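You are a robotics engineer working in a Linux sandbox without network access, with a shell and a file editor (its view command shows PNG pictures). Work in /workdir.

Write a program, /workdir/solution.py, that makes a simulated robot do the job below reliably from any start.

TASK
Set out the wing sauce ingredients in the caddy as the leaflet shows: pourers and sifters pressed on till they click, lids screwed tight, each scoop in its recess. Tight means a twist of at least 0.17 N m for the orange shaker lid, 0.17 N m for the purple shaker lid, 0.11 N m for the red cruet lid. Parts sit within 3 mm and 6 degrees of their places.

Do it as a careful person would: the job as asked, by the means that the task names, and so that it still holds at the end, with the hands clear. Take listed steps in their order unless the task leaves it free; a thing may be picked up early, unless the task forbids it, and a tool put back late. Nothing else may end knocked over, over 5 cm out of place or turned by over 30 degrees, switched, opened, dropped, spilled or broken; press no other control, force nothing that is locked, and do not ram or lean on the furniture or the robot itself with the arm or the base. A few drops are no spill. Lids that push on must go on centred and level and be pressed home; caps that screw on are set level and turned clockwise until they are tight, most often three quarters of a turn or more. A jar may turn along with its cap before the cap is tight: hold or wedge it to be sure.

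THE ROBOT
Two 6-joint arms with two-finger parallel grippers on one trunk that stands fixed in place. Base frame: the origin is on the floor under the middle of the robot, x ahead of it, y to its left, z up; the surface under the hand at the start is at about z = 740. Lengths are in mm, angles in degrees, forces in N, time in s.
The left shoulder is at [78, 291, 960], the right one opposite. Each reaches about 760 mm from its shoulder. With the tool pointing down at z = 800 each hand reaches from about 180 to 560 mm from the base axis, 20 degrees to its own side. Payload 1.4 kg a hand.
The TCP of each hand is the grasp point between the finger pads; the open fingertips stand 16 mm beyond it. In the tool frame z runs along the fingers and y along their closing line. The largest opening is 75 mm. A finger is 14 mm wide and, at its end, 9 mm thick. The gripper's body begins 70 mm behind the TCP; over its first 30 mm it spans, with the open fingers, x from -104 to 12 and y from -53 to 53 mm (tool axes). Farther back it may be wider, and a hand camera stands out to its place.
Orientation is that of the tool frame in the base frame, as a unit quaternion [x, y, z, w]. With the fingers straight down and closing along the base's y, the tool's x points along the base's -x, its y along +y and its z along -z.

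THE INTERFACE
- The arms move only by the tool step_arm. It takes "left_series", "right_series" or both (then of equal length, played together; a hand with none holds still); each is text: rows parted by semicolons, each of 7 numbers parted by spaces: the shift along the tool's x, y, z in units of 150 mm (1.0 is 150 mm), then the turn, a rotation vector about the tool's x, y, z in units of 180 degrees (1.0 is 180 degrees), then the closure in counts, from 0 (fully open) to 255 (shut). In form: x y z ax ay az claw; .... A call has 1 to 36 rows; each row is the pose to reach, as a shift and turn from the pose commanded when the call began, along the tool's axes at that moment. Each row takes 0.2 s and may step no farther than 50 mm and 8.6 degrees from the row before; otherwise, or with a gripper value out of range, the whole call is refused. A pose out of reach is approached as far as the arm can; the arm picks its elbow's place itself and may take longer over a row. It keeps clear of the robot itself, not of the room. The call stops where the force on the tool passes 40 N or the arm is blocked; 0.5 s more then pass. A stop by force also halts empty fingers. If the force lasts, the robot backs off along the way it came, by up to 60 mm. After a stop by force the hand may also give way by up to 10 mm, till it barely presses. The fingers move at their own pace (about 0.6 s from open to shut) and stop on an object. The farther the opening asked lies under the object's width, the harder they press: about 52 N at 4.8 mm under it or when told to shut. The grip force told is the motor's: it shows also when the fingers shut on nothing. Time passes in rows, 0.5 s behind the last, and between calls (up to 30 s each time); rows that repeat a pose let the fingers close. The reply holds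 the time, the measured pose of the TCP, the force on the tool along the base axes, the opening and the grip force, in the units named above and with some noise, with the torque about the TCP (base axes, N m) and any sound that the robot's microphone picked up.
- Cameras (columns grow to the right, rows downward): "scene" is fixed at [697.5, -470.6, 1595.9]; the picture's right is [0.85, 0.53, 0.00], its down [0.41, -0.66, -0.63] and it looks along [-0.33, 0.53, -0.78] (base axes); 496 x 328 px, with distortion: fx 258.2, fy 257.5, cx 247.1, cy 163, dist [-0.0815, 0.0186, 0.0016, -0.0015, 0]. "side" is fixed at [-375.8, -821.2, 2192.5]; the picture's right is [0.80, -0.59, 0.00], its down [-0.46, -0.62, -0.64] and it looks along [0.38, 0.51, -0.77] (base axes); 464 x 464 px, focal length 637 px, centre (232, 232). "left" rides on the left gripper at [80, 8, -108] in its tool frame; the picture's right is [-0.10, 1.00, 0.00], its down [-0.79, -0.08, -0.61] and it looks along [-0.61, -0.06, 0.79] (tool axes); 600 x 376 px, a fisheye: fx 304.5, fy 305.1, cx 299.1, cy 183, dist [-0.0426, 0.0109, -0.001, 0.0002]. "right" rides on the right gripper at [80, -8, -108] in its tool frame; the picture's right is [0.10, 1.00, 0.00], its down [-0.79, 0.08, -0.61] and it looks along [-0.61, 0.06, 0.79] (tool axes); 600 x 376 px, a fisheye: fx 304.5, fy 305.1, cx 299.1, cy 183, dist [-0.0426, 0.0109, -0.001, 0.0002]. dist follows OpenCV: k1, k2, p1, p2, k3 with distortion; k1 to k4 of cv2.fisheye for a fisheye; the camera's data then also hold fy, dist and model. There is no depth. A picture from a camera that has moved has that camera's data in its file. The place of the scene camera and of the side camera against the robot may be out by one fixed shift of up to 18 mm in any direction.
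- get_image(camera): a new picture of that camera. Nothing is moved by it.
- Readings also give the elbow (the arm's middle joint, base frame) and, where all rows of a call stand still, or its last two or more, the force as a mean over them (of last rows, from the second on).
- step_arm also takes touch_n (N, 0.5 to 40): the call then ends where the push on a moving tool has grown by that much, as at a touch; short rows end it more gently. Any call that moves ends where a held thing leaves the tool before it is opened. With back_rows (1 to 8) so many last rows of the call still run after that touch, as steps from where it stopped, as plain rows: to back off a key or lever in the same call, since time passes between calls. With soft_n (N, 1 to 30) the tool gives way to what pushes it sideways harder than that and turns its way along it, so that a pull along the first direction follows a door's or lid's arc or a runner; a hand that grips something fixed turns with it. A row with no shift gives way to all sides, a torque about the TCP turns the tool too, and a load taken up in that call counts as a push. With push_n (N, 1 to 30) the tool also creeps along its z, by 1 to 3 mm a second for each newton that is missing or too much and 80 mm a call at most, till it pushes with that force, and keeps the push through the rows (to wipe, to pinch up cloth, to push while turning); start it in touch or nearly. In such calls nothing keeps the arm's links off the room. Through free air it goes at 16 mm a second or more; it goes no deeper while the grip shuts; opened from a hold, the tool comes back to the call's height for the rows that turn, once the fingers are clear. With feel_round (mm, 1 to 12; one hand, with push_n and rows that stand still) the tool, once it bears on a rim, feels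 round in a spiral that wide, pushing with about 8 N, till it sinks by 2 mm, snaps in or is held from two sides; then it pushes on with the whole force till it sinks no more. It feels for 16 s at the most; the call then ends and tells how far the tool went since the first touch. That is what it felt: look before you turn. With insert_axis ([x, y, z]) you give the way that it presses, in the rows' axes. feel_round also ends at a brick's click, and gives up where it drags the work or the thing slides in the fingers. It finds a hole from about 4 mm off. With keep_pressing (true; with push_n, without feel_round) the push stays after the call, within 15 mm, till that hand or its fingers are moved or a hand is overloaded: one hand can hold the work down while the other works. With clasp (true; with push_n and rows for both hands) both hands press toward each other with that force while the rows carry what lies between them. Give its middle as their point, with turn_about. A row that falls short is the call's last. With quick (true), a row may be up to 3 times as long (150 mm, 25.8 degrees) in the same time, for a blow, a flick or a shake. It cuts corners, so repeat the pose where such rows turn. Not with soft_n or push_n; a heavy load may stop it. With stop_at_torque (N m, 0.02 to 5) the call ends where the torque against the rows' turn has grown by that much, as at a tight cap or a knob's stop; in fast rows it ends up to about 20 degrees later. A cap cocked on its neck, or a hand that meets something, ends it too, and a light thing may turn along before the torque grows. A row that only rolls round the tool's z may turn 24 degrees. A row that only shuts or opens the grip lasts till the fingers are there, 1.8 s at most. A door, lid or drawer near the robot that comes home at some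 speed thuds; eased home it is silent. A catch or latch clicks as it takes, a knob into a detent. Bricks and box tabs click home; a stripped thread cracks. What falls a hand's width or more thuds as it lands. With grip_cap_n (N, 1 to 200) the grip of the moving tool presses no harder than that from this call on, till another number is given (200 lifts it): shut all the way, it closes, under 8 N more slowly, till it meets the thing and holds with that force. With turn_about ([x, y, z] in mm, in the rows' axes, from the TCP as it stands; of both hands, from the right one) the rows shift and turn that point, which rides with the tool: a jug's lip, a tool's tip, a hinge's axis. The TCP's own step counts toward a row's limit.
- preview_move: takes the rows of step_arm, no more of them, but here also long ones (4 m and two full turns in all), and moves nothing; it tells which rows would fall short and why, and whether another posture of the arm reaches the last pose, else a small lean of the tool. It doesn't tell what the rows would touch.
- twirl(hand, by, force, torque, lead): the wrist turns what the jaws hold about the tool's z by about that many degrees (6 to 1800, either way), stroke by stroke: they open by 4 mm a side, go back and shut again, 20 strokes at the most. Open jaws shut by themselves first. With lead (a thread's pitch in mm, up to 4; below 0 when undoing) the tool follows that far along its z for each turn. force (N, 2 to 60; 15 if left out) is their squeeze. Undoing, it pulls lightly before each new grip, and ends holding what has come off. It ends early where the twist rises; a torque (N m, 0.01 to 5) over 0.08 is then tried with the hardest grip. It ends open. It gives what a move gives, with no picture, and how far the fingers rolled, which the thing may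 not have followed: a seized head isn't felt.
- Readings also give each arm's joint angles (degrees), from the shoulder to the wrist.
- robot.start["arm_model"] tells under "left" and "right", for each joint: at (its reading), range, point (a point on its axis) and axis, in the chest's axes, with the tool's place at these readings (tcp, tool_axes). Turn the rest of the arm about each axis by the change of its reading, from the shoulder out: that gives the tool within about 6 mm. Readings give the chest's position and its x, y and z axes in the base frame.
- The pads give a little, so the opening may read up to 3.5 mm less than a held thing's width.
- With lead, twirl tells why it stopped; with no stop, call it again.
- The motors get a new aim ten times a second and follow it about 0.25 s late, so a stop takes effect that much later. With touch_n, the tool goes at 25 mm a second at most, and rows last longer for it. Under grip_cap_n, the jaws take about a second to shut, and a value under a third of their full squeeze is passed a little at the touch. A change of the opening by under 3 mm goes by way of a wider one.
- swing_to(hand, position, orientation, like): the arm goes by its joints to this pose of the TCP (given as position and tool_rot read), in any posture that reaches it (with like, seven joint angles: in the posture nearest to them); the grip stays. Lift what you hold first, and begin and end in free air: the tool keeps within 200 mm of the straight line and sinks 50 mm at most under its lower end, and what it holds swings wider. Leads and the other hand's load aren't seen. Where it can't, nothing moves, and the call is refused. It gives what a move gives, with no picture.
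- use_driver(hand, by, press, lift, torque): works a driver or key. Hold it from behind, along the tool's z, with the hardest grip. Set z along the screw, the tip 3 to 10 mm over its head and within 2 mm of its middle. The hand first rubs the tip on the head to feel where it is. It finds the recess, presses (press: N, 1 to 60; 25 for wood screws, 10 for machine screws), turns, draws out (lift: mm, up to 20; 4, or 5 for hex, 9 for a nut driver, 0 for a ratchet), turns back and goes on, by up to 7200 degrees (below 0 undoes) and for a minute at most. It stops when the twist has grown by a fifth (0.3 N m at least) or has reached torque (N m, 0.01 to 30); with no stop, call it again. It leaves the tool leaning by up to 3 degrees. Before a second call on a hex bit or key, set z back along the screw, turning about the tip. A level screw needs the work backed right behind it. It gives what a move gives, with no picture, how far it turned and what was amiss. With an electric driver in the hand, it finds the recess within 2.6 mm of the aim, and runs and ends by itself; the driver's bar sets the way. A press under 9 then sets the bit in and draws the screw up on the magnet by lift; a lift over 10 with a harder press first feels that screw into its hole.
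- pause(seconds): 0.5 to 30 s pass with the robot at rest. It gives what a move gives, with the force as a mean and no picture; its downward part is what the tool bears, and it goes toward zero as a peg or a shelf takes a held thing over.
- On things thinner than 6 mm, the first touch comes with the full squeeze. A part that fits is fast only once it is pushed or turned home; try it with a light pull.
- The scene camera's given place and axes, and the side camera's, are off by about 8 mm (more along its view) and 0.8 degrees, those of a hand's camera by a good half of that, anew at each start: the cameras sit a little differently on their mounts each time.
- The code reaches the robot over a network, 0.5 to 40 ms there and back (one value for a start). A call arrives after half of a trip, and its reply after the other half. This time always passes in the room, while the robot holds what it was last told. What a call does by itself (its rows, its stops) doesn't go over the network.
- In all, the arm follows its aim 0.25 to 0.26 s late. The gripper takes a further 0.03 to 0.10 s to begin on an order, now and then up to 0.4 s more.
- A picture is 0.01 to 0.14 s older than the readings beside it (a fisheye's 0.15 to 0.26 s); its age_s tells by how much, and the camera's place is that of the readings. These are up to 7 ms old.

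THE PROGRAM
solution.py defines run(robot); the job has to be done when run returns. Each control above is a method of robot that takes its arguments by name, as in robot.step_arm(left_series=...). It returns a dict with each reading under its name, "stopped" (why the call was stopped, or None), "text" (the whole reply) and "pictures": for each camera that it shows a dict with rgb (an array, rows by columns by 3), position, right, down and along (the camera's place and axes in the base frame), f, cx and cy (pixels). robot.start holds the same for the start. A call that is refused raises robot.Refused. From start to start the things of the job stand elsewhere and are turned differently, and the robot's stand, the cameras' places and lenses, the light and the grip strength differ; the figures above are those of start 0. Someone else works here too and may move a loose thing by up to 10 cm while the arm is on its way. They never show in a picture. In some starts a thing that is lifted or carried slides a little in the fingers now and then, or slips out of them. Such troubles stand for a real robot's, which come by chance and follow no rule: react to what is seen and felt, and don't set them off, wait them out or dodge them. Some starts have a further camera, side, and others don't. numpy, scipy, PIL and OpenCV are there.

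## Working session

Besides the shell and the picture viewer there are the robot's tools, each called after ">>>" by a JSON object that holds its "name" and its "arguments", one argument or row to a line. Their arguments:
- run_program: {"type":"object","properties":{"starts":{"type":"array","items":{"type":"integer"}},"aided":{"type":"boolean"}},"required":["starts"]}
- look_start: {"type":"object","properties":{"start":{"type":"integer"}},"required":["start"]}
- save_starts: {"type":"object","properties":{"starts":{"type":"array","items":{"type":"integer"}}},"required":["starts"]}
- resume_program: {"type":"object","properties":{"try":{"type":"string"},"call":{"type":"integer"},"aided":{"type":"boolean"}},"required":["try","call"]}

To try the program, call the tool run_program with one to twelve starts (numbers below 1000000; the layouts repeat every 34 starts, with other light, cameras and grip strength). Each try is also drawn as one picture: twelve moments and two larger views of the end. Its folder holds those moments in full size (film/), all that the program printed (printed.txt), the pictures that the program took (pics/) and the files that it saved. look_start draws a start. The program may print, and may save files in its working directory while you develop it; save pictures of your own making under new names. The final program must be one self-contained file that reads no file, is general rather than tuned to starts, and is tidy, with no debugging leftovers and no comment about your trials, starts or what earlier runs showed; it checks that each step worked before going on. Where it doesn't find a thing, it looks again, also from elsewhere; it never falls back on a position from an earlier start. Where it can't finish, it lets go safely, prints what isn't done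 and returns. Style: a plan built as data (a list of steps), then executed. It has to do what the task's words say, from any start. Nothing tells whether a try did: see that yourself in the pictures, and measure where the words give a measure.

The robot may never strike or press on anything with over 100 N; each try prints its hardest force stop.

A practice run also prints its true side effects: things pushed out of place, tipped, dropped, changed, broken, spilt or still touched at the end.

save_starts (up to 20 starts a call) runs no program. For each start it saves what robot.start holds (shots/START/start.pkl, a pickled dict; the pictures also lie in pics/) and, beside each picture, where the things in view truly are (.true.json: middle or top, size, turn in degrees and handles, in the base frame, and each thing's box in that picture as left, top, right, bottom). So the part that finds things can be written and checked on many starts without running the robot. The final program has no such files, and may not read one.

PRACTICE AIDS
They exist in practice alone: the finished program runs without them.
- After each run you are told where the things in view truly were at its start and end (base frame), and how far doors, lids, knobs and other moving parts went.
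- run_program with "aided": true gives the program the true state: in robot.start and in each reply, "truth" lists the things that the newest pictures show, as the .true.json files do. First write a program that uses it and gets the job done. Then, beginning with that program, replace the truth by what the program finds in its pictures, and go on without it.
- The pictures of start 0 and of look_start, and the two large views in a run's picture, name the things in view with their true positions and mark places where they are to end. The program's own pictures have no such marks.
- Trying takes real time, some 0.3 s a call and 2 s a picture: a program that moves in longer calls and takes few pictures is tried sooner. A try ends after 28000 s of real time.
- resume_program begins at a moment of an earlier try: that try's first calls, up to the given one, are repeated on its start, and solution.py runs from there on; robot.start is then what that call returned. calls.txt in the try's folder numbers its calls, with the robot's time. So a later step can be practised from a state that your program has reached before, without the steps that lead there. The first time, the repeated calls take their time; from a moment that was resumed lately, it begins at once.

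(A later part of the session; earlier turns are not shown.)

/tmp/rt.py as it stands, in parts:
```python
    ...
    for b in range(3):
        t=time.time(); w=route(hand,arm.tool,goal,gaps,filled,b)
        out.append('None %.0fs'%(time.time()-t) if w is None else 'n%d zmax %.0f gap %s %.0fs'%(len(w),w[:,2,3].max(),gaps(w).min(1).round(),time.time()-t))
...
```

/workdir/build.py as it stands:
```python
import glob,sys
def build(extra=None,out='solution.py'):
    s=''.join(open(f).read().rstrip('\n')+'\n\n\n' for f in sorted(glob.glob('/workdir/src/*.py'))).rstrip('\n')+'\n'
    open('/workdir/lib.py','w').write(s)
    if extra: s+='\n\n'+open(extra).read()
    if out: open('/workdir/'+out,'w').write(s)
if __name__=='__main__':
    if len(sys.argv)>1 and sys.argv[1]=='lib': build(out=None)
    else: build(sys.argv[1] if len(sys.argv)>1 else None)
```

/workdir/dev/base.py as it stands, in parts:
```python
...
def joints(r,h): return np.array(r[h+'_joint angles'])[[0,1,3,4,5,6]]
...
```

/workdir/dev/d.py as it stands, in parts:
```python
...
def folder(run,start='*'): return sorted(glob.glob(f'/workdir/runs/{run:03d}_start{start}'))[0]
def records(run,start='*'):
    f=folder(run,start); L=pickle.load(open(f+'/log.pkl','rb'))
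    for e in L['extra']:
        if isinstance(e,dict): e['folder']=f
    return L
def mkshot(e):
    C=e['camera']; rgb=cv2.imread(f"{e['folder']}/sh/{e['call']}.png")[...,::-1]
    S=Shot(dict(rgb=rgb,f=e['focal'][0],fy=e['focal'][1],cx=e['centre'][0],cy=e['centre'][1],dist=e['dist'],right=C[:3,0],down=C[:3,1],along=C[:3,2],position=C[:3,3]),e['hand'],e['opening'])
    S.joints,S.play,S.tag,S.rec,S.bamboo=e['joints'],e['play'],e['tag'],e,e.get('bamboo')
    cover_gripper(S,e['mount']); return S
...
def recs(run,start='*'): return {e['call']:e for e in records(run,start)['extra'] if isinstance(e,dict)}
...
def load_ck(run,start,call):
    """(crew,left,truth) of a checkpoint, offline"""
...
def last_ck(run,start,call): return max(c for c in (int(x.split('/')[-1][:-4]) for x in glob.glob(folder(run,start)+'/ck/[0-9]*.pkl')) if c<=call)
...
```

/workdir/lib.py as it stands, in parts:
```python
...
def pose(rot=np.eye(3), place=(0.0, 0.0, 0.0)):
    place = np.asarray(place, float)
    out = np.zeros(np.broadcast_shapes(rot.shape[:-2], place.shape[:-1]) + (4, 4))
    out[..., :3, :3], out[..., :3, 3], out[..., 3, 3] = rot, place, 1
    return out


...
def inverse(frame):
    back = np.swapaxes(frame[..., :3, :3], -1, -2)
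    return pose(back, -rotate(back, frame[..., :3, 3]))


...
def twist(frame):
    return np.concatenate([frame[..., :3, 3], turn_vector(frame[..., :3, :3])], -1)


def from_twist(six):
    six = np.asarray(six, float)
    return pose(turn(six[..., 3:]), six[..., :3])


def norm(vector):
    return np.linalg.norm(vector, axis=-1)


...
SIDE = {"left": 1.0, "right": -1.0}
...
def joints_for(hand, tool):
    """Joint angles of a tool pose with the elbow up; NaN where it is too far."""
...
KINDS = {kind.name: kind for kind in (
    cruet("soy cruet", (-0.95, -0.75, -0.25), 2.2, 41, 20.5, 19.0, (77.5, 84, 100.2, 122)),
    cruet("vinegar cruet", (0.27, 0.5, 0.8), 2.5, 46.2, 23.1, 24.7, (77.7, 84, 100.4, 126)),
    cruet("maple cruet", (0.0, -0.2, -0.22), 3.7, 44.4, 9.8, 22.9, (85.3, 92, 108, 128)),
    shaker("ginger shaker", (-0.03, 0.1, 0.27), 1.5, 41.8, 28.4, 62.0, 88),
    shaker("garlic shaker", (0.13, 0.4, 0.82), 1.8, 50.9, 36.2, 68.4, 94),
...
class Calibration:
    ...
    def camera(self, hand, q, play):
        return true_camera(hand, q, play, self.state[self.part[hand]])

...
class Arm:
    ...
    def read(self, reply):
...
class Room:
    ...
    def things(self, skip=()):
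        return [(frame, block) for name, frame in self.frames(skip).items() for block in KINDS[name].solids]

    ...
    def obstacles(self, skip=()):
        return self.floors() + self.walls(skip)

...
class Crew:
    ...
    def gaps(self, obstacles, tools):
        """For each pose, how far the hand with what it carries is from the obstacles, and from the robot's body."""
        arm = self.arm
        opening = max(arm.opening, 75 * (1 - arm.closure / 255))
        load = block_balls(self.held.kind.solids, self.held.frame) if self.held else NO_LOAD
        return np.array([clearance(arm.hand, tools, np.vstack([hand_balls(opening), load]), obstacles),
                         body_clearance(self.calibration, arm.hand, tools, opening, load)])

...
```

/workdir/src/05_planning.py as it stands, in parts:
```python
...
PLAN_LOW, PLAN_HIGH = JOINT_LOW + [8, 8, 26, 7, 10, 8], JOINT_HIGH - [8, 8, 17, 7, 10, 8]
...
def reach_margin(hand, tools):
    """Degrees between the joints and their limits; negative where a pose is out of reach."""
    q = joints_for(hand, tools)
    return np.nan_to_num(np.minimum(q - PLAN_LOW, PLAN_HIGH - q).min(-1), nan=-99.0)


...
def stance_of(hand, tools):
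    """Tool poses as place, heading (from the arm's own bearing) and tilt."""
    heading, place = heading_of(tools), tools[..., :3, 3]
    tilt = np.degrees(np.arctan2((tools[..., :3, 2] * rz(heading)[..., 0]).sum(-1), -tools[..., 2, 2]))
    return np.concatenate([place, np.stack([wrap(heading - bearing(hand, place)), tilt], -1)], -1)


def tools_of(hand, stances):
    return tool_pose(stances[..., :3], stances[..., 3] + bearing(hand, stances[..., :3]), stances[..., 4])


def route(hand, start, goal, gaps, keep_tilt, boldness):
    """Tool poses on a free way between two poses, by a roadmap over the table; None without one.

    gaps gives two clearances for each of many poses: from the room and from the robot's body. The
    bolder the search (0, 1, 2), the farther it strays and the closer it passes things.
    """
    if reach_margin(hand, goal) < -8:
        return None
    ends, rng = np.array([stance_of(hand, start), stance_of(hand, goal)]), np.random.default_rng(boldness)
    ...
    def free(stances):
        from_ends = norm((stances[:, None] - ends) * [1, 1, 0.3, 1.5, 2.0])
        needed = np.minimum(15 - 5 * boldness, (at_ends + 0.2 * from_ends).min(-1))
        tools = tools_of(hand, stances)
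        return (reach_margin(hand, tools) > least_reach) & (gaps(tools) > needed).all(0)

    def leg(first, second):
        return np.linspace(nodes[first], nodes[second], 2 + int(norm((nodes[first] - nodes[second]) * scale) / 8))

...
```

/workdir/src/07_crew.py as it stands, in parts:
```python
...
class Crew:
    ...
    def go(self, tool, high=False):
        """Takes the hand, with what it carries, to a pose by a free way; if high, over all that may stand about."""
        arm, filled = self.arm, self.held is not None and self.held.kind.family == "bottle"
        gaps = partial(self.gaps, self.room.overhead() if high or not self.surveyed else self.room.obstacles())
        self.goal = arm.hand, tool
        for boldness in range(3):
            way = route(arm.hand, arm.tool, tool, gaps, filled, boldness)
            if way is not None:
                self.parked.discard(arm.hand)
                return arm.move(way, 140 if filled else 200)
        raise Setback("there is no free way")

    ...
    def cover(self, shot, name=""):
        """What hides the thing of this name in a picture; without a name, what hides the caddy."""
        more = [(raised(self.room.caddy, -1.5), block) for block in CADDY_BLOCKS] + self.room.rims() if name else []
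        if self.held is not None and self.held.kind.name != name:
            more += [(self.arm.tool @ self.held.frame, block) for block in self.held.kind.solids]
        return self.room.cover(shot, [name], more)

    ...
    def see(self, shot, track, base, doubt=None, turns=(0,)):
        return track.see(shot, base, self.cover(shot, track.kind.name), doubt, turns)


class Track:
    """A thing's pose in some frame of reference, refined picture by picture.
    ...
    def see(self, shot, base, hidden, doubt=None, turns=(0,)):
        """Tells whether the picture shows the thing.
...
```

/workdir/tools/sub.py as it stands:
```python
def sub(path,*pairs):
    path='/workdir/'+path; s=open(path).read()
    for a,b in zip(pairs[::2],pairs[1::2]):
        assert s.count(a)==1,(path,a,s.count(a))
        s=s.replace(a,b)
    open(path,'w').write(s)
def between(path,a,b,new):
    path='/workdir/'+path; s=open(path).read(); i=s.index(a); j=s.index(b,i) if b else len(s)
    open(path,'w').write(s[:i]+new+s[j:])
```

```bash
cd /workdir; PYTHONPATH=$PYTHONPATH:/workdir/tools python3 - <<'E'
from sub import *
between('src/05_planning.py','    nodes = nodes[free(nodes)',None,'''    @lru_cache(maxsize=None)
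    def is_open(first, second):
        return free(leg(first, second)).all()

    nodes = nodes[free(nodes) | (np.arange(len(nodes)) < 2)][:110 + 40 * boldness]
    costs, way = (norm((nodes[:, None] - nodes) * scale) + 25) ** 1.5, [0, 1]
    for _ in range(300 * (1 + boldness)):
        blocked = next((pair for pair in zip(way, way[1:]) if not is_open(*pair)), None)
        if blocked is None:
            corners = [0]
            while corners[-1] != 1:
                corners.append(next(node for node in way[::-1] if is_open(corners[-1], node)))
            return tools_of(hand, np.vstack([leg(*pair)[1:] for pair in zip(corners, corners[1:])]))
        costs[blocked] = costs[blocked[::-1]] = np.inf
        lengths, before = dijkstra(costs, indices=1, return_predecessors=True)
        if not np.isfinite(lengths[0]):
            break
        way = [0]
        while way[-1] != 1:
            way.append(before[way[-1]])
    return None
''')
E
./py < /tmp/rt.py | cut -c1-8,100-; ./py <<'E'
for s,c in ((60,1116),(43,1065),(43,1080)):
    L=records(32,s); crew,left,_=load_ck(32,s,last_ck(32,s,c)); room=crew.room; r=L['log'][min(c,len(L['log']))-1][2]
    for hand in SIDE:
        arm=crew.arm=crew.arms[hand]; arm.read(r); crew.held=None; st=stance_of(hand,arm.tool); T=tools_of(hand,st)
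        print(s,c,hand,st.round(),arm.joints.round(),joints_for(hand,arm.tool).round(),joints_for(hand,T).round(),crew.gaps(room.obstacles(),T[None]).ravel(),hand in crew.parked)
print(PLAN_LOW,PLAN_HIGH)
E
```

```text
37 326 l zmax 921 gap [17. 40.] 1s', 'n47 zmax 911 gap [12. 40.] 2s', 'n42 zmax 919 gap [ 8. 40.] 1s']
37 489 l zmax 972 gap [17. 40.] 1s', 'n62 zmax 977 gap [11. 40.] 1s', 'n63 zmax 1011 gap [ 9. 40.] 3s']
41 186 l zmax 954 gap [16. 40.] 1s', 'n40 zmax 935 gap [12. 40.] 0s', 'n38 zmax 942 gap [ 7. 40.] 0s']
41 223 l zmax 985 gap [17. 40.] 2s', 'n61 zmax 1007 gap [10. 40.] 1s', 'n63 zmax 992 gap [ 6. 40.] 1s']
53 250 l zmax 1005 gap [19. 40.] 3s', 'n60 zmax 990 gap [13. 40.] 0s', 'n61 zmax 997 gap [12. 40.] 1s']
53 277 l zmax 985 gap [15. 40.] 1s', 'n63 zmax 993 gap [16. 40.] 0s', 'n63 zmax 1002 gap [ 5. 40.] 1s']
53 303 l zmax 995 gap [17. 40.] 1s', 'n60 zmax 987 gap [13. 40.] 0s', 'n61 zmax 994 gap [13. 40.] 1s']
60 260 rNone 0s', 'None 0s', 'None 0s']
60 1116 . 40.] ['None 1s', 'None 1s', 'None 2s']
43 1065 'n1 zmax 1000 gap [40. 40.] 0s', 'n1 zmax 1000 gap [40. 40.] 0s', 'n1 zmax 1000 gap [40. 40.] 0s']
60 1116 left [ 173.  523. 1002.    0.   -0.] [-63.   6.  94.  82.  90.  -0.] [-63.   5.  94.  81.  90.   0.] [-63.   5.  94.  81.  90.   0.] [40. 40.] True
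60 1116 right [ 480.  -27. 1054.  -30.   28.] [31. 49. 18. 85. 94. 31.] [33. 44. 27. 80. 96. 31.] [ 35.  nan  nan  nan 105.  30.] [40. 40.] False
43 1065 left [172. 523. 999.  -0.   0.] [-62.   5.  95.  82.  93.  -0.] [-63.   5.  95.  80.  90.   0.] [-63.   5.  95.  80.  90.  -0.] [40. 40.] True
43 1065 right [424.  70. 946. -89.  42.] [ 53.  48.  49.  76. 131. 104.] [ 54.  48.  49.  74. 133. 101.] [ 54.  nan  nan  nan 132. 100.] [40. 40.] False
43 1080 left [172. 523. 999.  -0.  -0.] [-62.   5.  95.  82.  93.  -0.] [-63.   5.  95.  80.  90.   0.] [-63.   5.  95.  80.  90.  -0.] [40. 40.] True
43 1080 right [ 381.   48. 1073.  -91.   43.] [ 56.  28.  55.  79. 131. 107.] [ 57.  28.  55.  77. 133. 103.] [ 57.  nan  nan  nan 132. 104.] [40. 40.] False
[-140.  -80.   28.  -81.   12. -110.] [165. 110. 158.  81. 168. 110.]
```

```bash
cd /workdir; PYTHONPATH=$PYTHONPATH:/workdir/tools python3 - <<'E'
from sub import *
between('src/05_planning.py','def route(',None,'''class Roadmap:
    """Stances drawn by chance between two tool poses, for finding a free way from one to the other.

    gaps gives two clearances for each of many poses: from the room and from the robot's body. The
    bolder the map (0, 1, 2), the farther it strays and the closer it passes things.
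    """
    SCALE = np.array([1, 1, 0.6, 1.5, 2.0])

    def __init__(self, hand, tools, gaps, keep_tilt, boldness):
        self.hand, self.gaps, self.margin, self.verdicts = hand, gaps, 15 - 5 * boldness, {}
        self.ends = ends = stance_of(hand, tools)
        self.slants = twist(inverse(tools_of(hand, ends)) @ tools)
        self.at_ends = gaps(tools)[:, None] - [1 + boldness ** 3, 1 + boldness]
        self.least_reach = np.clip(reach_margin(hand, tools).min() - 1, -20, -2 * boldness)
        rng, count = np.random.default_rng(boldness), 260 * (1 + 2 * boldness)
        spread = np.array([90, 90, 60, 35, 0 if keep_tilt else 18]) * rng.uniform(0.1, 1.3 + boldness / 2, (count, 1))
        part = np.clip(rng.uniform(-0.2 * boldness, 1 + 0.2 * boldness, (count, 1)), 0, 1)
        loose = ends[0] + part * (ends[1] - ends[0]) + [0, 0, 50, 0, 0] + spread * rng.standard_normal((count, 5))
        nodes = np.vstack([ends + [0, 0, rise, 0, 0] for rise in (25, 50, 85, 120, 160)] + [loose])
        self.nodes = np.vstack([ends, nodes[self.free(nodes)][:110 + 40 * boldness]])

    def tools(self, stances):
        """The poses for these stances; near the ends they take on the slant of the closing line there."""
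        from_ends = norm((stances[:, None] - self.ends) * self.SCALE) + 1e-6
        shares = np.maximum(1 - from_ends / 150, 0) * from_ends[:, ::-1] / from_ends.sum(1, keepdims=True)
        return tools_of(self.hand, stances) @ from_twist(shares @ self.slants)

    def free(self, stances):
        from_ends, tools = norm((stances[:, None] - self.ends) * [1, 1, 0.3, 1.5, 2.0]), self.tools(stances)
        needed = np.minimum(self.margin, (self.at_ends + 0.2 * from_ends).min(-1))
        return (reach_margin(self.hand, tools) > self.least_reach) & (self.gaps(tools) > needed).all(0)

    def leg(self, first, second):
        start, end = self.nodes[[first, second]]
        return np.linspace(start, end, 2 + int(norm((end - start) * self.SCALE) / 8))[1:]

    def is_open(self, *pair):
        if pair not in self.verdicts:
            self.verdicts[pair] = self.free(self.leg(*pair)).all()
        return self.verdicts[pair]

    def straightened(self, way):
        corners = [0]
        while corners[-1] != 1:
            corners.append(next(node for node in way[::-1] if self.is_open(corners[-1], node)))
        return self.tools(np.vstack([self.leg(*pair) for pair in zip(corners, corners[1:])]))

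    def route(self):
        """Tool poses on a free way; None without one."""
        costs, way = (norm((self.nodes[:, None] - self.nodes) * self.SCALE) + 25) ** 1.5, [0, 1]
        for _ in range(500):
            blocked = next((pair for pair in zip(way, way[1:]) if not self.is_open(*pair)), None)
            if blocked is None:
                return self.straightened(way)
            costs[blocked] = costs[blocked[::-1]] = np.inf
            lengths, before = dijkstra(costs, indices=1, return_predecessors=True)
            if not np.isfinite(lengths[0]):
                break
            way = [0]
            while way[-1] != 1:
                way.append(before[way[-1]])
        return None
''')
sub('src/07_crew.py','''        for boldness in range(3):
            way = route(arm.hand, arm.tool, tool, gaps, filled, boldness)
''','''        for boldness in range(3) if reach_margin(arm.hand, tool) > -8 else ():
            way = Roadmap(arm.hand, np.array([arm.tool, tool]), gaps, filled, boldness).route()
''')
E
sed -i 's/w=route(hand,arm.tool,goal,gaps,filled,b)/w=Roadmap(hand,np.array([arm.tool,goal]),gaps,filled,b).route()/; s/(60,260,.blue pourer.),//; s/hand=.right. if s==60 else .left./hand="right"/' /tmp/rt.py; ./py < /tmp/rt.py | cut -c1-8,90-
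./py <<'E'
# scoop discrimination + yaw search
SC=[n for n in KINDS if 'scoop' in n]; d=[]
for s in (35,37,41,45,60):
    R=recs(32,s); txt=open(folder(32,s)+'/dev.txt').read().splitlines(); st=0
    for l in txt:
        w=l.split()
        if len(w)>2 and w[1]=='take': st=1
        elif st and len(w)>2 and w[1]=='see':
            st=0; e=R[int(w[0])]; f=[x for x in e['fits'] if x[0]!='caddy'][0]
            if f[0] in SC and f[4]:
                S=mkshot(e); room=load_ck(32,s,last_ck(32,s,e['call']))[0].room; o=[]
                for n in SC:
                    t=Track(n,S.camera@f[1],(3,1,1,1)); t.see(S,pose(),room.cover(S,[f[0]])); o.append(t.support)
                k=SC.index(f[0]); d.append(o[k]-max(o[:k]+o[k+1:]))
print('own minus best rival',np.sort(d))
for s,c,n in ((35,85,'ginger shaker'),(35,85,'garlic shaker'),(43,189,'ginger shaker'),(43,189,'garlic shaker'),(41,185,'ginger shaker'),(53,249,'maple cruet'),(41,222,'maple cruet')):
    e=recs(32,s)[c]; F=[x for x in e['fits'] if x[0]==n]
    if not F: continue
    f=F[-1]; S=mkshot(e); t=Track(n,S.camera@f[5],(1,1,.5,2.5)); t.__class__=Held; b=t.frame
    ok=t.see(S,pose(),None,(2,2,2,8),(0,-14,14,-28,28)); print(s,c,n,ok,'old sup %.2f new %.2f'%(f[2],t.support),twist(inverse(b)@t.frame))
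E
```

```text
37 326 l40.] ['n45 zmax 921 gap [17. 40.] 1s', 'n47 zmax 911 gap [12. 40.] 2s', 'n42 zmax 919 gap [ 8. 40.] 1s']
37 489 l40.] ['n63 zmax 972 gap [17. 40.] 1s', 'n62 zmax 977 gap [11. 40.] 1s', 'n63 zmax 1011 gap [ 9. 40.] 3s']
41 186 l40.] ['n44 zmax 923 gap [15. 40.] 1s', 'n40 zmax 935 gap [12. 40.] 0s', 'n38 zmax 942 gap [ 7. 40.] 0s']
41 223 l40.] ['n69 zmax 985 gap [17. 40.] 1s', 'n61 zmax 1007 gap [10. 40.] 1s', 'n63 zmax 992 gap [ 6. 40.] 1s']
53 250 l40.] ['n71 zmax 1005 gap [19. 40.] 2s', 'n60 zmax 990 gap [13. 40.] 0s', 'n61 zmax 997 gap [12. 40.] 1s']
53 277 l40.] ['n64 zmax 985 gap [15. 40.] 1s', 'n63 zmax 993 gap [16. 40.] 0s', 'n63 zmax 1002 gap [ 5. 40.] 1s']
53 303 l40.] ['n64 zmax 995 gap [17. 40.] 1s', 'n60 zmax 987 gap [13. 40.] 0s', 'n61 zmax 994 gap [13. 40.] 1s']
60 1116 40. 40. 40. 40.] ['n74 zmax 1053 gap [40. 40.] 0s', 'n74 zmax 1053 gap [40. 40.] 0s', 'n74 zmax 1053 gap [40. 40.] 0s']
43 1065  40. 40.] ['n83 zmax 1000 gap [40. 40.] 0s', 'n83 zmax 1000 gap [40. 40.] 0s', 'n83 zmax 1000 gap [40. 40.] 0s']
own minus best rival [-0.01  0.04  0.06  0.07  0.08  0.08  0.08  0.08  0.08  0.09  0.09  0.09  0.1   0.1   0.1   0.11  0.11  0.11  0.11  0.11  0.12  0.13  0.13  0.13  0.14  0.14  0.15  0.15
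  0.15  0.16  0.17  0.17  0.17  0.17  0.18  0.18  0.19]
35 85 ginger shaker True old sup 0.46 new 0.63 [  0.55  -0.68   0.38  -0.19   0.05 -22.69]
43 189 garlic shaker True old sup 0.61 new 0.61 [ 0.08 -0.08  0.03  0.08  0.37 -0.58]
41 185 ginger shaker True old sup 0.62 new 0.63 [ 0.07 -0.19  0.04 -0.02 -0.3  -0.58]
53 249 maple cruet True old sup 0.81 new 0.81 [-0.06  0.09 -0.07 -0.12 -0.03 -0.25]
41 222 maple cruet True old sup 0.74 new 0.75 [ 0.72 -0.21  0.35 -0.09 -0.15 -0.24]
```

```bash
cd /workdir; ls; wc -l src/*; cat mk.sh; cat dev/cfg.json
```

```text
build.py
dev
f.sh
kin.py
lib.py
mk.sh
pics
py
runs
shots
solution.py
src
start0
tools
view
   197 src/00_geometry.py
   259 src/01_vision.py
   141 src/02_shapes.py
   148 src/02t_things.py
   150 src/03_calibration.py
   197 src/04_arm.py
   144 src/05_planning.py
   300 src/06_room.py
   283 src/07_crew.py
   151 src/08_holds.py
   335 src/09_handling.py
   143 src/10_plan.py
  2448 total
#!/bin/bash
cd /workdir; cat dev/x_common.py dev/$1.py > /tmp/extra.py; python3 build.py /tmp/extra.py; python3 -c "import ast;ast.parse(open('/workdir/solution.py').read())"
{}
```

```bash
cd /workdir; cat src/00_geometry.py src/01_vision.py
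```

```text
"""Sets out the wing sauce caddy as its leaflet shows.

Both arms are first calibrated against the caddy with their hand cameras. Every thing is then
found in the pictures by fitting a model of its edges, and the steps of PLAN are carried out,
each one checked and tried again where it did not work. Lengths are in mm, angles in degrees.
"""
from contextlib import suppress
from copy import copy
from dataclasses import dataclass, replace
from functools import lru_cache, partial

import cv2
import numpy as np
from numpy.lib.stride_tricks import sliding_window_view
from scipy.fft import fft2, ifft2, next_fast_len
from scipy.optimize import linear_sum_assignment
from scipy.sparse.csgraph import dijkstra
from scipy.spatial.transform import Rotation

# ---------------------------------------------------------------------------- geometry

TABLE_Z = 740.0
PLATE_X, PLATE_Z = 166.0, 865.0
UP = np.array([0.0, 0.0, 1.0])


def axis_turn(axis, angle):
    """Rotation about x (0), y (1) or z (2); takes arrays of angles too."""
    a = np.radians(angle)
    i, j = (axis + 1) % 3, (axis + 2) % 3
    rot = np.zeros(np.shape(a) + (3, 3))
    rot[..., axis, axis] = 1
    rot[..., i, i] = rot[..., j, j] = np.cos(a)
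    rot[..., j, i] = np.sin(a)
    rot[..., i, j] = -np.sin(a)
    return rot


def rx(angle):
    return axis_turn(0, angle)


def ry(angle):
    return axis_turn(1, angle)


def rz(angle):
    return axis_turn(2, angle)


def turn(vector):
    vector = np.asarray(vector, float)
    flat = Rotation.from_rotvec(np.radians(vector.reshape(-1, 3))).as_matrix()
    return flat.reshape(vector.shape[:-1] + (3, 3))


def turn_vector(rot):
    flat = Rotation.from_matrix(rot.reshape(-1, 3, 3)).as_rotvec(degrees=True)
    return flat.reshape(rot.shape[:-2] + (3,))


def pose(rot=np.eye(3), place=(0.0, 0.0, 0.0)):
    place = np.asarray(place, float)
    out = np.zeros(np.broadcast_shapes(rot.shape[:-2], place.shape[:-1]) + (4, 4))
    out[..., :3, :3], out[..., :3, 3], out[..., 3, 3] = rot, place, 1
    return out


def shift(x, y, z):
    return pose(place=(x, y, z))


def raised(frame, height):
    return shift(0, 0, height) @ frame


def rotate(rot, vector):
    return (rot @ np.asarray(vector, float)[..., None])[..., 0]


def inverse(frame):
    back = np.swapaxes(frame[..., :3, :3], -1, -2)
    return pose(back, -rotate(back, frame[..., :3, 3]))


def apply(frame, points):
    """Points (n x 3, or one) seen through a frame, or through each of many frames."""
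    points = np.asarray(points, float)
    if points.ndim == 1:
        return frame[..., :3, :3] @ points + frame[..., :3, 3]
    return points @ np.swapaxes(frame[..., :3, :3], -1, -2) + frame[..., None, :3, 3]


def twist(frame):
    return np.concatenate([frame[..., :3, 3], turn_vector(frame[..., :3, :3])], -1)


def from_twist(six):
    six = np.asarray(six, float)
    return pose(turn(six[..., 3:]), six[..., :3])


def norm(vector):
    return np.linalg.norm(vector, axis=-1)


def unit(vector):
    return vector / (norm(vector)[..., None] + 1e-12)


def wrap(angle, period=360.0):
    return (angle + period / 2) % period - period / 2


def yaw_of(frame):
    return np.degrees(np.arctan2(frame[..., 1, 0] - frame[..., 0, 1], frame[..., 0, 0] + frame[..., 1, 1]))


def lean_of(frame):
    return np.degrees(np.arccos(np.clip(frame[..., 2, 2], -1, 1)))


def on_table(frame):
    return pose(rz(yaw_of(frame)), [*frame[:2, 3], TABLE_Z])


def is_fallen(frame):
    return bool(lean_of(frame) > 45)


def between(start, end, count):
    """Poses on the straight way from start (left out) to end."""
    part = np.arange(1, count + 1)[:, None] / count
    swing = turn_vector(start[:3, :3].T @ end[:3, :3])
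    return pose(start[:3, :3] @ turn(part * swing), start[:3, 3] + part * (end[:3, 3] - start[:3, 3]))


# ---------------------------------------------------------------------------- kinematics

SIDE = {"left": 1.0, "right": -1.0}
DOWN = np.diag([-1.0, 1.0, -1.0])
JOINT_LOW = np.array([-148.0, -88.0, 2.0, -88.0, 2.0, -118.0])
JOINT_HIGH = np.array([173.0, 118.0, 175.0, 88.0, 178.0, 118.0])
UPPER_ARM, FOREARM, WRIST, HAND = (0, 0, 264.0), (245.0, 0, 60.0), (0, 0, -74.0), (-44.0, 0, -166.3)


def shoulder(hand):
    return np.array([60.0, 300.0 * SIDE[hand], 960.0])


def forward(hand, q):
    """Tool pose at these joint angles, and the places of shoulder, elbow and both wrist joints."""
    q, side = np.asarray(q, float), SIDE[hand]
    rot = rz(-side * q[..., 0])
    chain = [shoulder(hand) + rot @ [20.0, 0, 0]]
    for angle, link in ((q[..., 1], UPPER_ARM), (q[..., 2] - 90, FOREARM), (q[..., 3] - 90, WRIST)):
        rot = rot @ ry(angle)
        chain.append(chain[-1] + rot @ link)
    rot = rot @ rx(side * (q[..., 4] - 90)) @ rz(side * q[..., 5])
    return pose(rot @ DOWN, chain[-1] + rot @ HAND), np.stack(chain, -2)


def joints_for(hand, tool):
    """Joint angles of a tool pose with the elbow up; NaN where it is too far."""
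    side = SIDE[hand]
    wrist = apply(tool, HAND) - shoulder(hand)
    pan = np.degrees(np.arctan2(wrist[..., 1], wrist[..., 0]))
    rot = rz(-pan) @ tool[..., :3, :3] @ DOWN
    pitch = np.arctan2(rot[..., 0, 2], rot[..., 2, 2])
    out = np.hypot(wrist[..., 0], wrist[..., 1]) - 20 - WRIST[2] * np.sin(pitch)
    up = wrist[..., 2] - WRIST[2] * np.cos(pitch)
    upper, fore = UPPER_ARM[2], np.hypot(FOREARM[0], FOREARM[2])
    cosine = (out ** 2 + up ** 2 - upper ** 2 - fore ** 2) / (2 * upper * fore)
    bend = np.arccos(np.where(np.abs(cosine) <= 1.02, np.clip(cosine, -1, 1), np.nan))
    lift = np.degrees(np.arctan2(out, up) - np.arctan2(fore * np.sin(bend), upper + fore * np.cos(bend)))
    elbow = np.degrees(bend + np.arctan2(FOREARM[2], FOREARM[0]))
    sideways = -np.degrees(np.arcsin(np.clip(rot[..., 1, 2], -1, 1)))
    roll = np.degrees(np.arctan2(rot[..., 1, 0], rot[..., 1, 1]))
    return np.stack([-side * pan, lift, elbow, np.degrees(pitch) + 180 - lift - elbow,
                     90 + side * sideways, side * roll], -1)


def tool_pose(place, heading, tilt):
    """The tool with a level closing line, its fingers leaning by tilt toward the heading."""
    return pose(rz(heading) @ ry(-np.asarray(tilt, float)) @ DOWN, place)


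def bearing(hand, place):
    away = np.asarray(place)[..., :2] - shoulder(hand)[:2]
    return np.degrees(np.arctan2(away[..., 1], away[..., 0]))


def nominal_mount(hand):
    """Where a hand's camera is said to be, in the tool's frame."""
    side = SIDE[hand]
    return pose(rz(5.61 * side) @ ry(-37.74) @ rz(90), (79.7, 7.8 * side, -108.3))

# ---------------------------------------------------------------------------- pictures


def sample(image, uv, mode=cv2.INTER_LINEAR):
    """Image values at the pixel places uv (... x 2); zero outside."""
    flat = np.asarray(uv, np.float32).reshape(-1, 2)
    count = len(flat)
    flat = np.concatenate([flat, np.zeros((-count % 1024 or 1024 * (count == 0), 2), np.float32)])
    values = cv2.remap(image, flat.reshape(-1, 1024, 2), None, mode)
    return values.reshape((-1,) + image.shape[2:])[:count].reshape(np.shape(uv)[:-1] + image.shape[2:])


class Shot:
    """One picture of a hand's fisheye camera."""

    def __init__(self, picture, hand, opening=75.0):
        self.hand, self.opening = hand, opening
        self.rgb = picture["rgb"].astype(np.float32)
        self.focal = np.array([picture["f"], picture["fy"]])
        self.centre = np.array([picture["cx"], picture["cy"]])
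        self.dist = np.array(picture["dist"], float)
        axes = Rotation.from_matrix(np.array([picture[k] for k in ("right", "down", "along")], float).T)
        self.camera = pose(axes.as_matrix(), picture["position"])
        self.joints = joints_for(hand, self.camera @ inverse(nominal_mount(hand)))
        rows, columns = np.indices(self.rgb.shape[:2])
        self.lit = np.hypot(columns - self.centre[0], rows - self.centre[1]) < 1.02 * self.focal[0]
        self.lit[:2] = self.lit[-2:] = self.lit[:, :2] = self.lit[:, -2:] = False
        self.clear = self.lit.astype(np.uint8)

    def project(self, points):
        """Pixels of points given in the camera's frame."""
        radius = np.hypot(points[..., 0], points[..., 1]) + 1e-9
        angle = np.arctan2(radius, points[..., 2])
        bent = angle * (1 + np.polyval(np.r_[self.dist[::-1], 0], np.minimum(angle, 1.6) ** 2))
        return points[..., :2] * (bent / radius)[..., None] * self.focal + self.centre

    def rays(self, uv):
        flat = (np.asarray(uv, float) - self.centre) / self.focal
        angle = bent = norm(flat) + 1e-9
        for _ in range(6):
            angle = bent / (1 + np.polyval(np.r_[self.dist[::-1], 0], angle ** 2))
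        return np.concatenate([flat * (np.sin(angle) / bent)[..., None], np.cos(angle)[..., None]], -1)

    def pixels(self, points):
        """Pixels of points given in the base frame."""
        return self.project((points - self.camera[:3, 3]) @ self.camera[:3, :3])

    def on_plane(self, uv, height):
        """Where the rays of these pixels meet a level plane."""
        rays = self.rays(uv) @ self.camera[:3, :3].T
        return self.camera[:3, 3] + rays * ((height - self.camera[2, 3]) / np.minimum(rays[..., 2], -1e-3))[..., None]

    def quality(self, points, cameras=None):
        """How well points on the table show, from this camera or from others like it; 1 is good."""
        cameras = self.camera if cameras is None else cameras
        seen = apply(inverse(cameras), points)
        clear = sample(cv2.erode(self.clear, np.ones((25, 25), np.uint8)), self.project(seen), cv2.INTER_NEAREST)
        back, above = points[:, 0] - cameras[..., 0, 3, None], cameras[..., 2, 3, None] - points[:, 2]
        past_plate = back * (PLATE_Z - points[:, 2]) < (points[:, 0] - PLATE_X) * above
        return 300.0 * clear * past_plate * above / norm(seen) ** 2


@lru_cache(maxsize=6)
def slopes(shot, blur):
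    """Colour gradients along columns and rows, as parts of the local brightness."""
    soft = cv2.GaussianBlur(shot.rgb, (0, 0), blur)
    level = cv2.GaussianBlur(cv2.transform(shot.rgb, np.full((3, 3), 1 / 3)), (0, 0), blur + 1) + 25
    return [cv2.Sobel(soft, cv2.CV_32F, dx, 1 - dx, scale=(blur + 0.6) / 8) / level for dx in (1, 0)]


@dataclass
class Edges:
    """Sample points on a model's edges: place, direction, the way inward, colour step and weight."""
    places: np.ndarray
    along: np.ndarray
    inward: np.ndarray
    step: np.ndarray
    weight: np.ndarray

    def __getitem__(self, chosen):
        return Edges(*(column[chosen] for column in vars(self).values()))

    def __len__(self):
        return len(self.places)

    @staticmethod
    def of(places, along, inward, step=(0, 0, 0), weight=1.0):
        """A step of zero stands for any change of colour."""
        full = [np.broadcast_to(np.asarray(v, float), places.shape) for v in (along, inward, step)]
        return Edges(places, *full[:2], unit(full[2]), np.broadcast_to(weight, len(places)))

    @staticmethod
    def join(parts):
        return Edges(*(np.concatenate(columns) for columns in zip(*(vars(p).values() for p in parts))))


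@dataclass
class Fit:
    """A model's pose in the camera's frame and how well the picture bears it out."""
    frame: np.ndarray
    information: np.ndarray
    support: float
    seen: float
    surprise: float


def edge_pixels(shot, edges, frame):
    """Pixels of the edge points, their inward normals and how they move with the model's twist."""
    uv = shot.project(apply(frame, edges.places))
    tangent = shot.project(apply(frame, edges.places + 0.01 * edges.along)) - uv
    inward = shot.project(apply(frame, edges.places + 0.01 * edges.inward)) - uv
    normal = unit(tangent[:, ::-1] * [1, -1])
    normal *= np.where((normal * inward).sum(1) < 0, -1, 1)[:, None]
    moved = shot.project(apply(frame @ from_twist(0.01 * np.eye(6)), edges.places))
    return uv, normal, (moved - uv).transpose(1, 2, 0) / 0.01


def edge_strength(shot, blur, uv, normal, step):
    """How strongly the picture shows each edge (last but one axis of uv) at these pixels."""
    by_column, by_row = (sample(slope, uv) for slope in slopes(shot, blur))
    nx, ny = normal[:, :1].astype(np.float32), normal[:, 1:].astype(np.float32)
    across, along = by_column * nx + by_row * ny, by_row * nx - by_column * ny
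    size = np.sqrt(np.einsum("...k,...k->...", across, across))
    strength = np.where(step.any(1), np.einsum("...nk,nk->...n", across, step.astype(np.float32)), size)
    return np.maximum(strength - 0.5 * np.sqrt(np.einsum("...k,...k->...", along, along)), 0)


def nearest_edges(shot, uv, normal, step, reach):
    """Offsets along the normals to the best edge within reach, and the strengths there."""
    offsets = np.arange(-reach - 0.5, reach + 0.51, 0.5)
    strength = edge_strength(shot, 0.7, uv + offsets[:, None, None] * normal, normal, step)
    before, here, after = strength[:-2], strength[1:-1], strength[2:]
    peak = (here >= before) & (here > after)
    merit = peak * here / (here + EDGE_STRENGTH) * np.exp(-0.7 * (offsets[1:-1, None] / reach) ** 2)
    best, index = merit.argmax(0), np.arange(len(uv))
    found = merit[best, index] > 0
    offsets = offsets[1:-1][best]
    low, middle, high = edge_strength(shot, 0.7, uv + (offsets + [[-1], [0], [1]])[..., None] * normal, normal, step)
    fine = np.clip(0.5 * (low - high) / np.minimum(low - 2 * middle + high, -1e-6), -0.5, 0.5)
    return offsets + fine, here[best, index] * found


EDGE_STRENGTH = 0.06


def search(shot, edges, frame, root, rng):
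    """The twist, within the spread whose root is given, that lays the edges best on the picture's."""
    edges = edges[::1 + len(edges) // 160]
    uv, normal, motion = edge_pixels(shot, edges, frame)
    motion = (motion @ root).astype(np.float32)
    across = np.einsum("nd,ndk->nk", normal, motion)
    if np.sqrt((across ** 2).sum(1).mean()) < 0.7:
        return np.zeros(6)
    mean, spread, best = np.zeros(6), 1.2 * np.eye(6), np.zeros(6)
    for count in (1500, 700, 500, 400, 300):
        pixels = np.sqrt(((across @ spread) ** 2).sum(1).mean())
        blur = 0.7 if pixels < 3 else 1.5 if pixels < 9 else 2.5
        tries = np.vstack([best, mean + rng.standard_normal((count, 6)) @ spread.T]).astype(np.float32)
        at = (tries @ motion.reshape(-1, 6).T).reshape(len(tries), -1, 2) + uv.astype(np.float32)
        strength = edge_strength(shot, blur, at, normal, edges.step)
        shown = np.where(sample(shot.clear, at, cv2.INTER_NEAREST), strength / (strength + EDGE_STRENGTH), 0.25)
        merit = shown @ edges.weight / edges.weight.sum() - 0.004 * (tries ** 2).sum(1)
        order = np.argsort(-merit)[:count // 25]
        best, mean = tries[order[0]], tries[order[:6]].mean(0)
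        spread = np.linalg.cholesky(np.cov(tries[order].T) + 0.1 * spread @ spread.T)
        if pixels < 0.8:
            break
    return root @ best


def locate(shot, model, frame, sigma, hidden=None):
    """Fits a model, expected at frame (camera's frame) within sigma, to the edges in a picture.

    sigma holds six deviations (shift and turn in the model's axes) or their covariance. model
    gives its edges as seen from an eye; hidden tells which points (camera's frame) are covered.
    """
    covariance = np.diag(np.square(sigma)) if np.ndim(sigma) == 1 else sigma
    prior, root, expected = np.linalg.inv(covariance), np.linalg.cholesky(covariance), frame

    def in_view(at):
        edges = model(inverse(at)[:3, 3])
        points = apply(at, edges.places)
        clear = sample(shot.clear, shot.project(points), cv2.INTER_NEAREST) > 0
        if hidden is not None:
            clear &= ~hidden(points)
        return edges[clear], edges.weight[clear].sum() / max(edges.weight.sum(), 1e-9)

    for stage, reach in enumerate((None, 2.5, 2.0, 1.5, 1.5)):
        edges, seen = in_view(frame)
        if len(edges) < 10:
            return Fit(expected, np.zeros((6, 6)), 0.0, 0.0, 0.0)
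        if reach is None:
            frame = frame @ from_twist(search(shot, edges, frame, root, np.random.default_rng(stage)))
            continue
        uv, normal, motion = edge_pixels(shot, edges, frame)
        slope = np.einsum("nd,ndk->nk", normal, motion)
        offset, strength = nearest_edges(shot, uv, normal, edges.step, reach)
        trust = strength / (strength + EDGE_STRENGTH)
        away, change = twist(inverse(expected) @ frame), np.zeros(6)
        for scale in (reach / 2, 0.7, 0.5, 0.5):
            weight = 2.0 * edges.weight * trust ** 2 / (1 + ((offset - slope @ change) / scale) ** 2)
            information = slope.T @ (slope * weight[:, None])
            change = np.linalg.solve(information + prior, slope.T @ (weight * offset) - prior @ away)
        frame = frame @ from_twist(change)
    agrees = np.minimum(2 * trust, 1) * np.exp(-0.5 * ((offset - slope @ change) / 0.8) ** 2)
    away = twist(inverse(expected) @ frame)
    return Fit(frame, information, float(agrees @ edges.weight / edges.weight.sum()), float(seen),
               float(np.sqrt(away @ prior @ away)))


class Grid:
    """A level raster over the table; its rows go with x, its columns with y."""

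    def __init__(self, low, high, pitch):
        self.low, self.pitch = np.array(low, float), pitch
        self.shape = tuple(next_fast_len(int(size)) * 4 for size in np.ceil((high - self.low) / pitch / 4))
        self.xy = self.low + pitch * np.stack(np.indices(self.shape), -1)

    def view(self, shot, height):
        """The picture as it lies on the plane at this height, and where it shows that plane."""
        coarse = self.xy[::4, ::4] + 1.5 * self.pitch
        uv = shot.pixels(np.concatenate([coarse, np.full(coarse.shape[:2] + (1,), height)], -1))
        uv = cv2.resize(uv.astype(np.float32), self.shape[::-1])
        return cv2.remap(shot.rgb, uv, None, cv2.INTER_LINEAR), cv2.remap(shot.clear, uv, None, cv2.INTER_NEAREST)

    def peaks(self, score, apart, count):
        """Cells of the highest scores, each the best within some distance."""
        size = 2 * int(apart / self.pitch) + 1
        cells = np.argwhere((score >= cv2.dilate(score, np.ones((size, size), np.uint8))) & (score > 0))
        return [tuple(cell) for cell in cells[np.argsort(-score[tuple(cells.T)])[:count]]]


def edge_field(colours, clear, blur):
    """Edges as complex numbers: twice their direction, and a size that saturates."""
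    soft, total = cv2.GaussianBlur(colours, (0, 0), 0.7), np.ones((1, 3))
    level = cv2.GaussianBlur(cv2.transform(colours, total / 3), (0, 0), 2) + 25
    down, across = cv2.Sobel(soft, cv2.CV_32F, 0, 1), cv2.Sobel(soft, cv2.CV_32F, 1, 0)
    real, imaginary = cv2.transform(down * down - across * across, total), cv2.transform(2 * down * across, total)
    scale = cv2.erode(clear, np.ones((5, 5), np.uint8)) / (np.hypot(real, imaginary) + (8 * EDGE_STRENGTH * level) ** 2)
    return cv2.GaussianBlur(real * scale, (0, 0), blur) + 1j * cv2.GaussianBlur(imaginary * scale, (0, 0), blur)


def sweep(shot, edges, grid, height, yaws, blur, count, favour=1.0):
    """The likeliest (score, frame) for a model of level edges that stands on a plane."""
    levels = np.unique(edges.places[:, 2])
    spectra = [fft2(edge_field(*grid.view(shot, height + level), blur)) for level in levels]
    scores = []
    for yaw in yaws:
        cells = np.round(edges.places @ rz(yaw).T / grid.pitch).astype(int)[:, :2] % grid.shape
        inward = edges.inward @ rz(yaw).T
        phase, total = edges.weight * (inward[:, 0] + 1j * inward[:, 1]) ** 2, 0
        for level, spectrum in zip(levels, spectra):
            pattern, chosen = np.zeros(grid.shape, np.complex64), edges.places[:, 2] == level
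            np.add.at(pattern, tuple(cells[chosen].T), phase[chosen])
            total = total + spectrum * fft2(pattern).conj()
        scores.append(ifft2(total).real / edges.weight.sum())
    score, turned = np.max(scores, 0) * favour, np.argmax(scores, 0)
    return [(score[cell], pose(rz(yaws[turned[cell]]), np.r_[grid.xy[cell], height]))
            for cell in grid.peaks(score, 12, count)]
```

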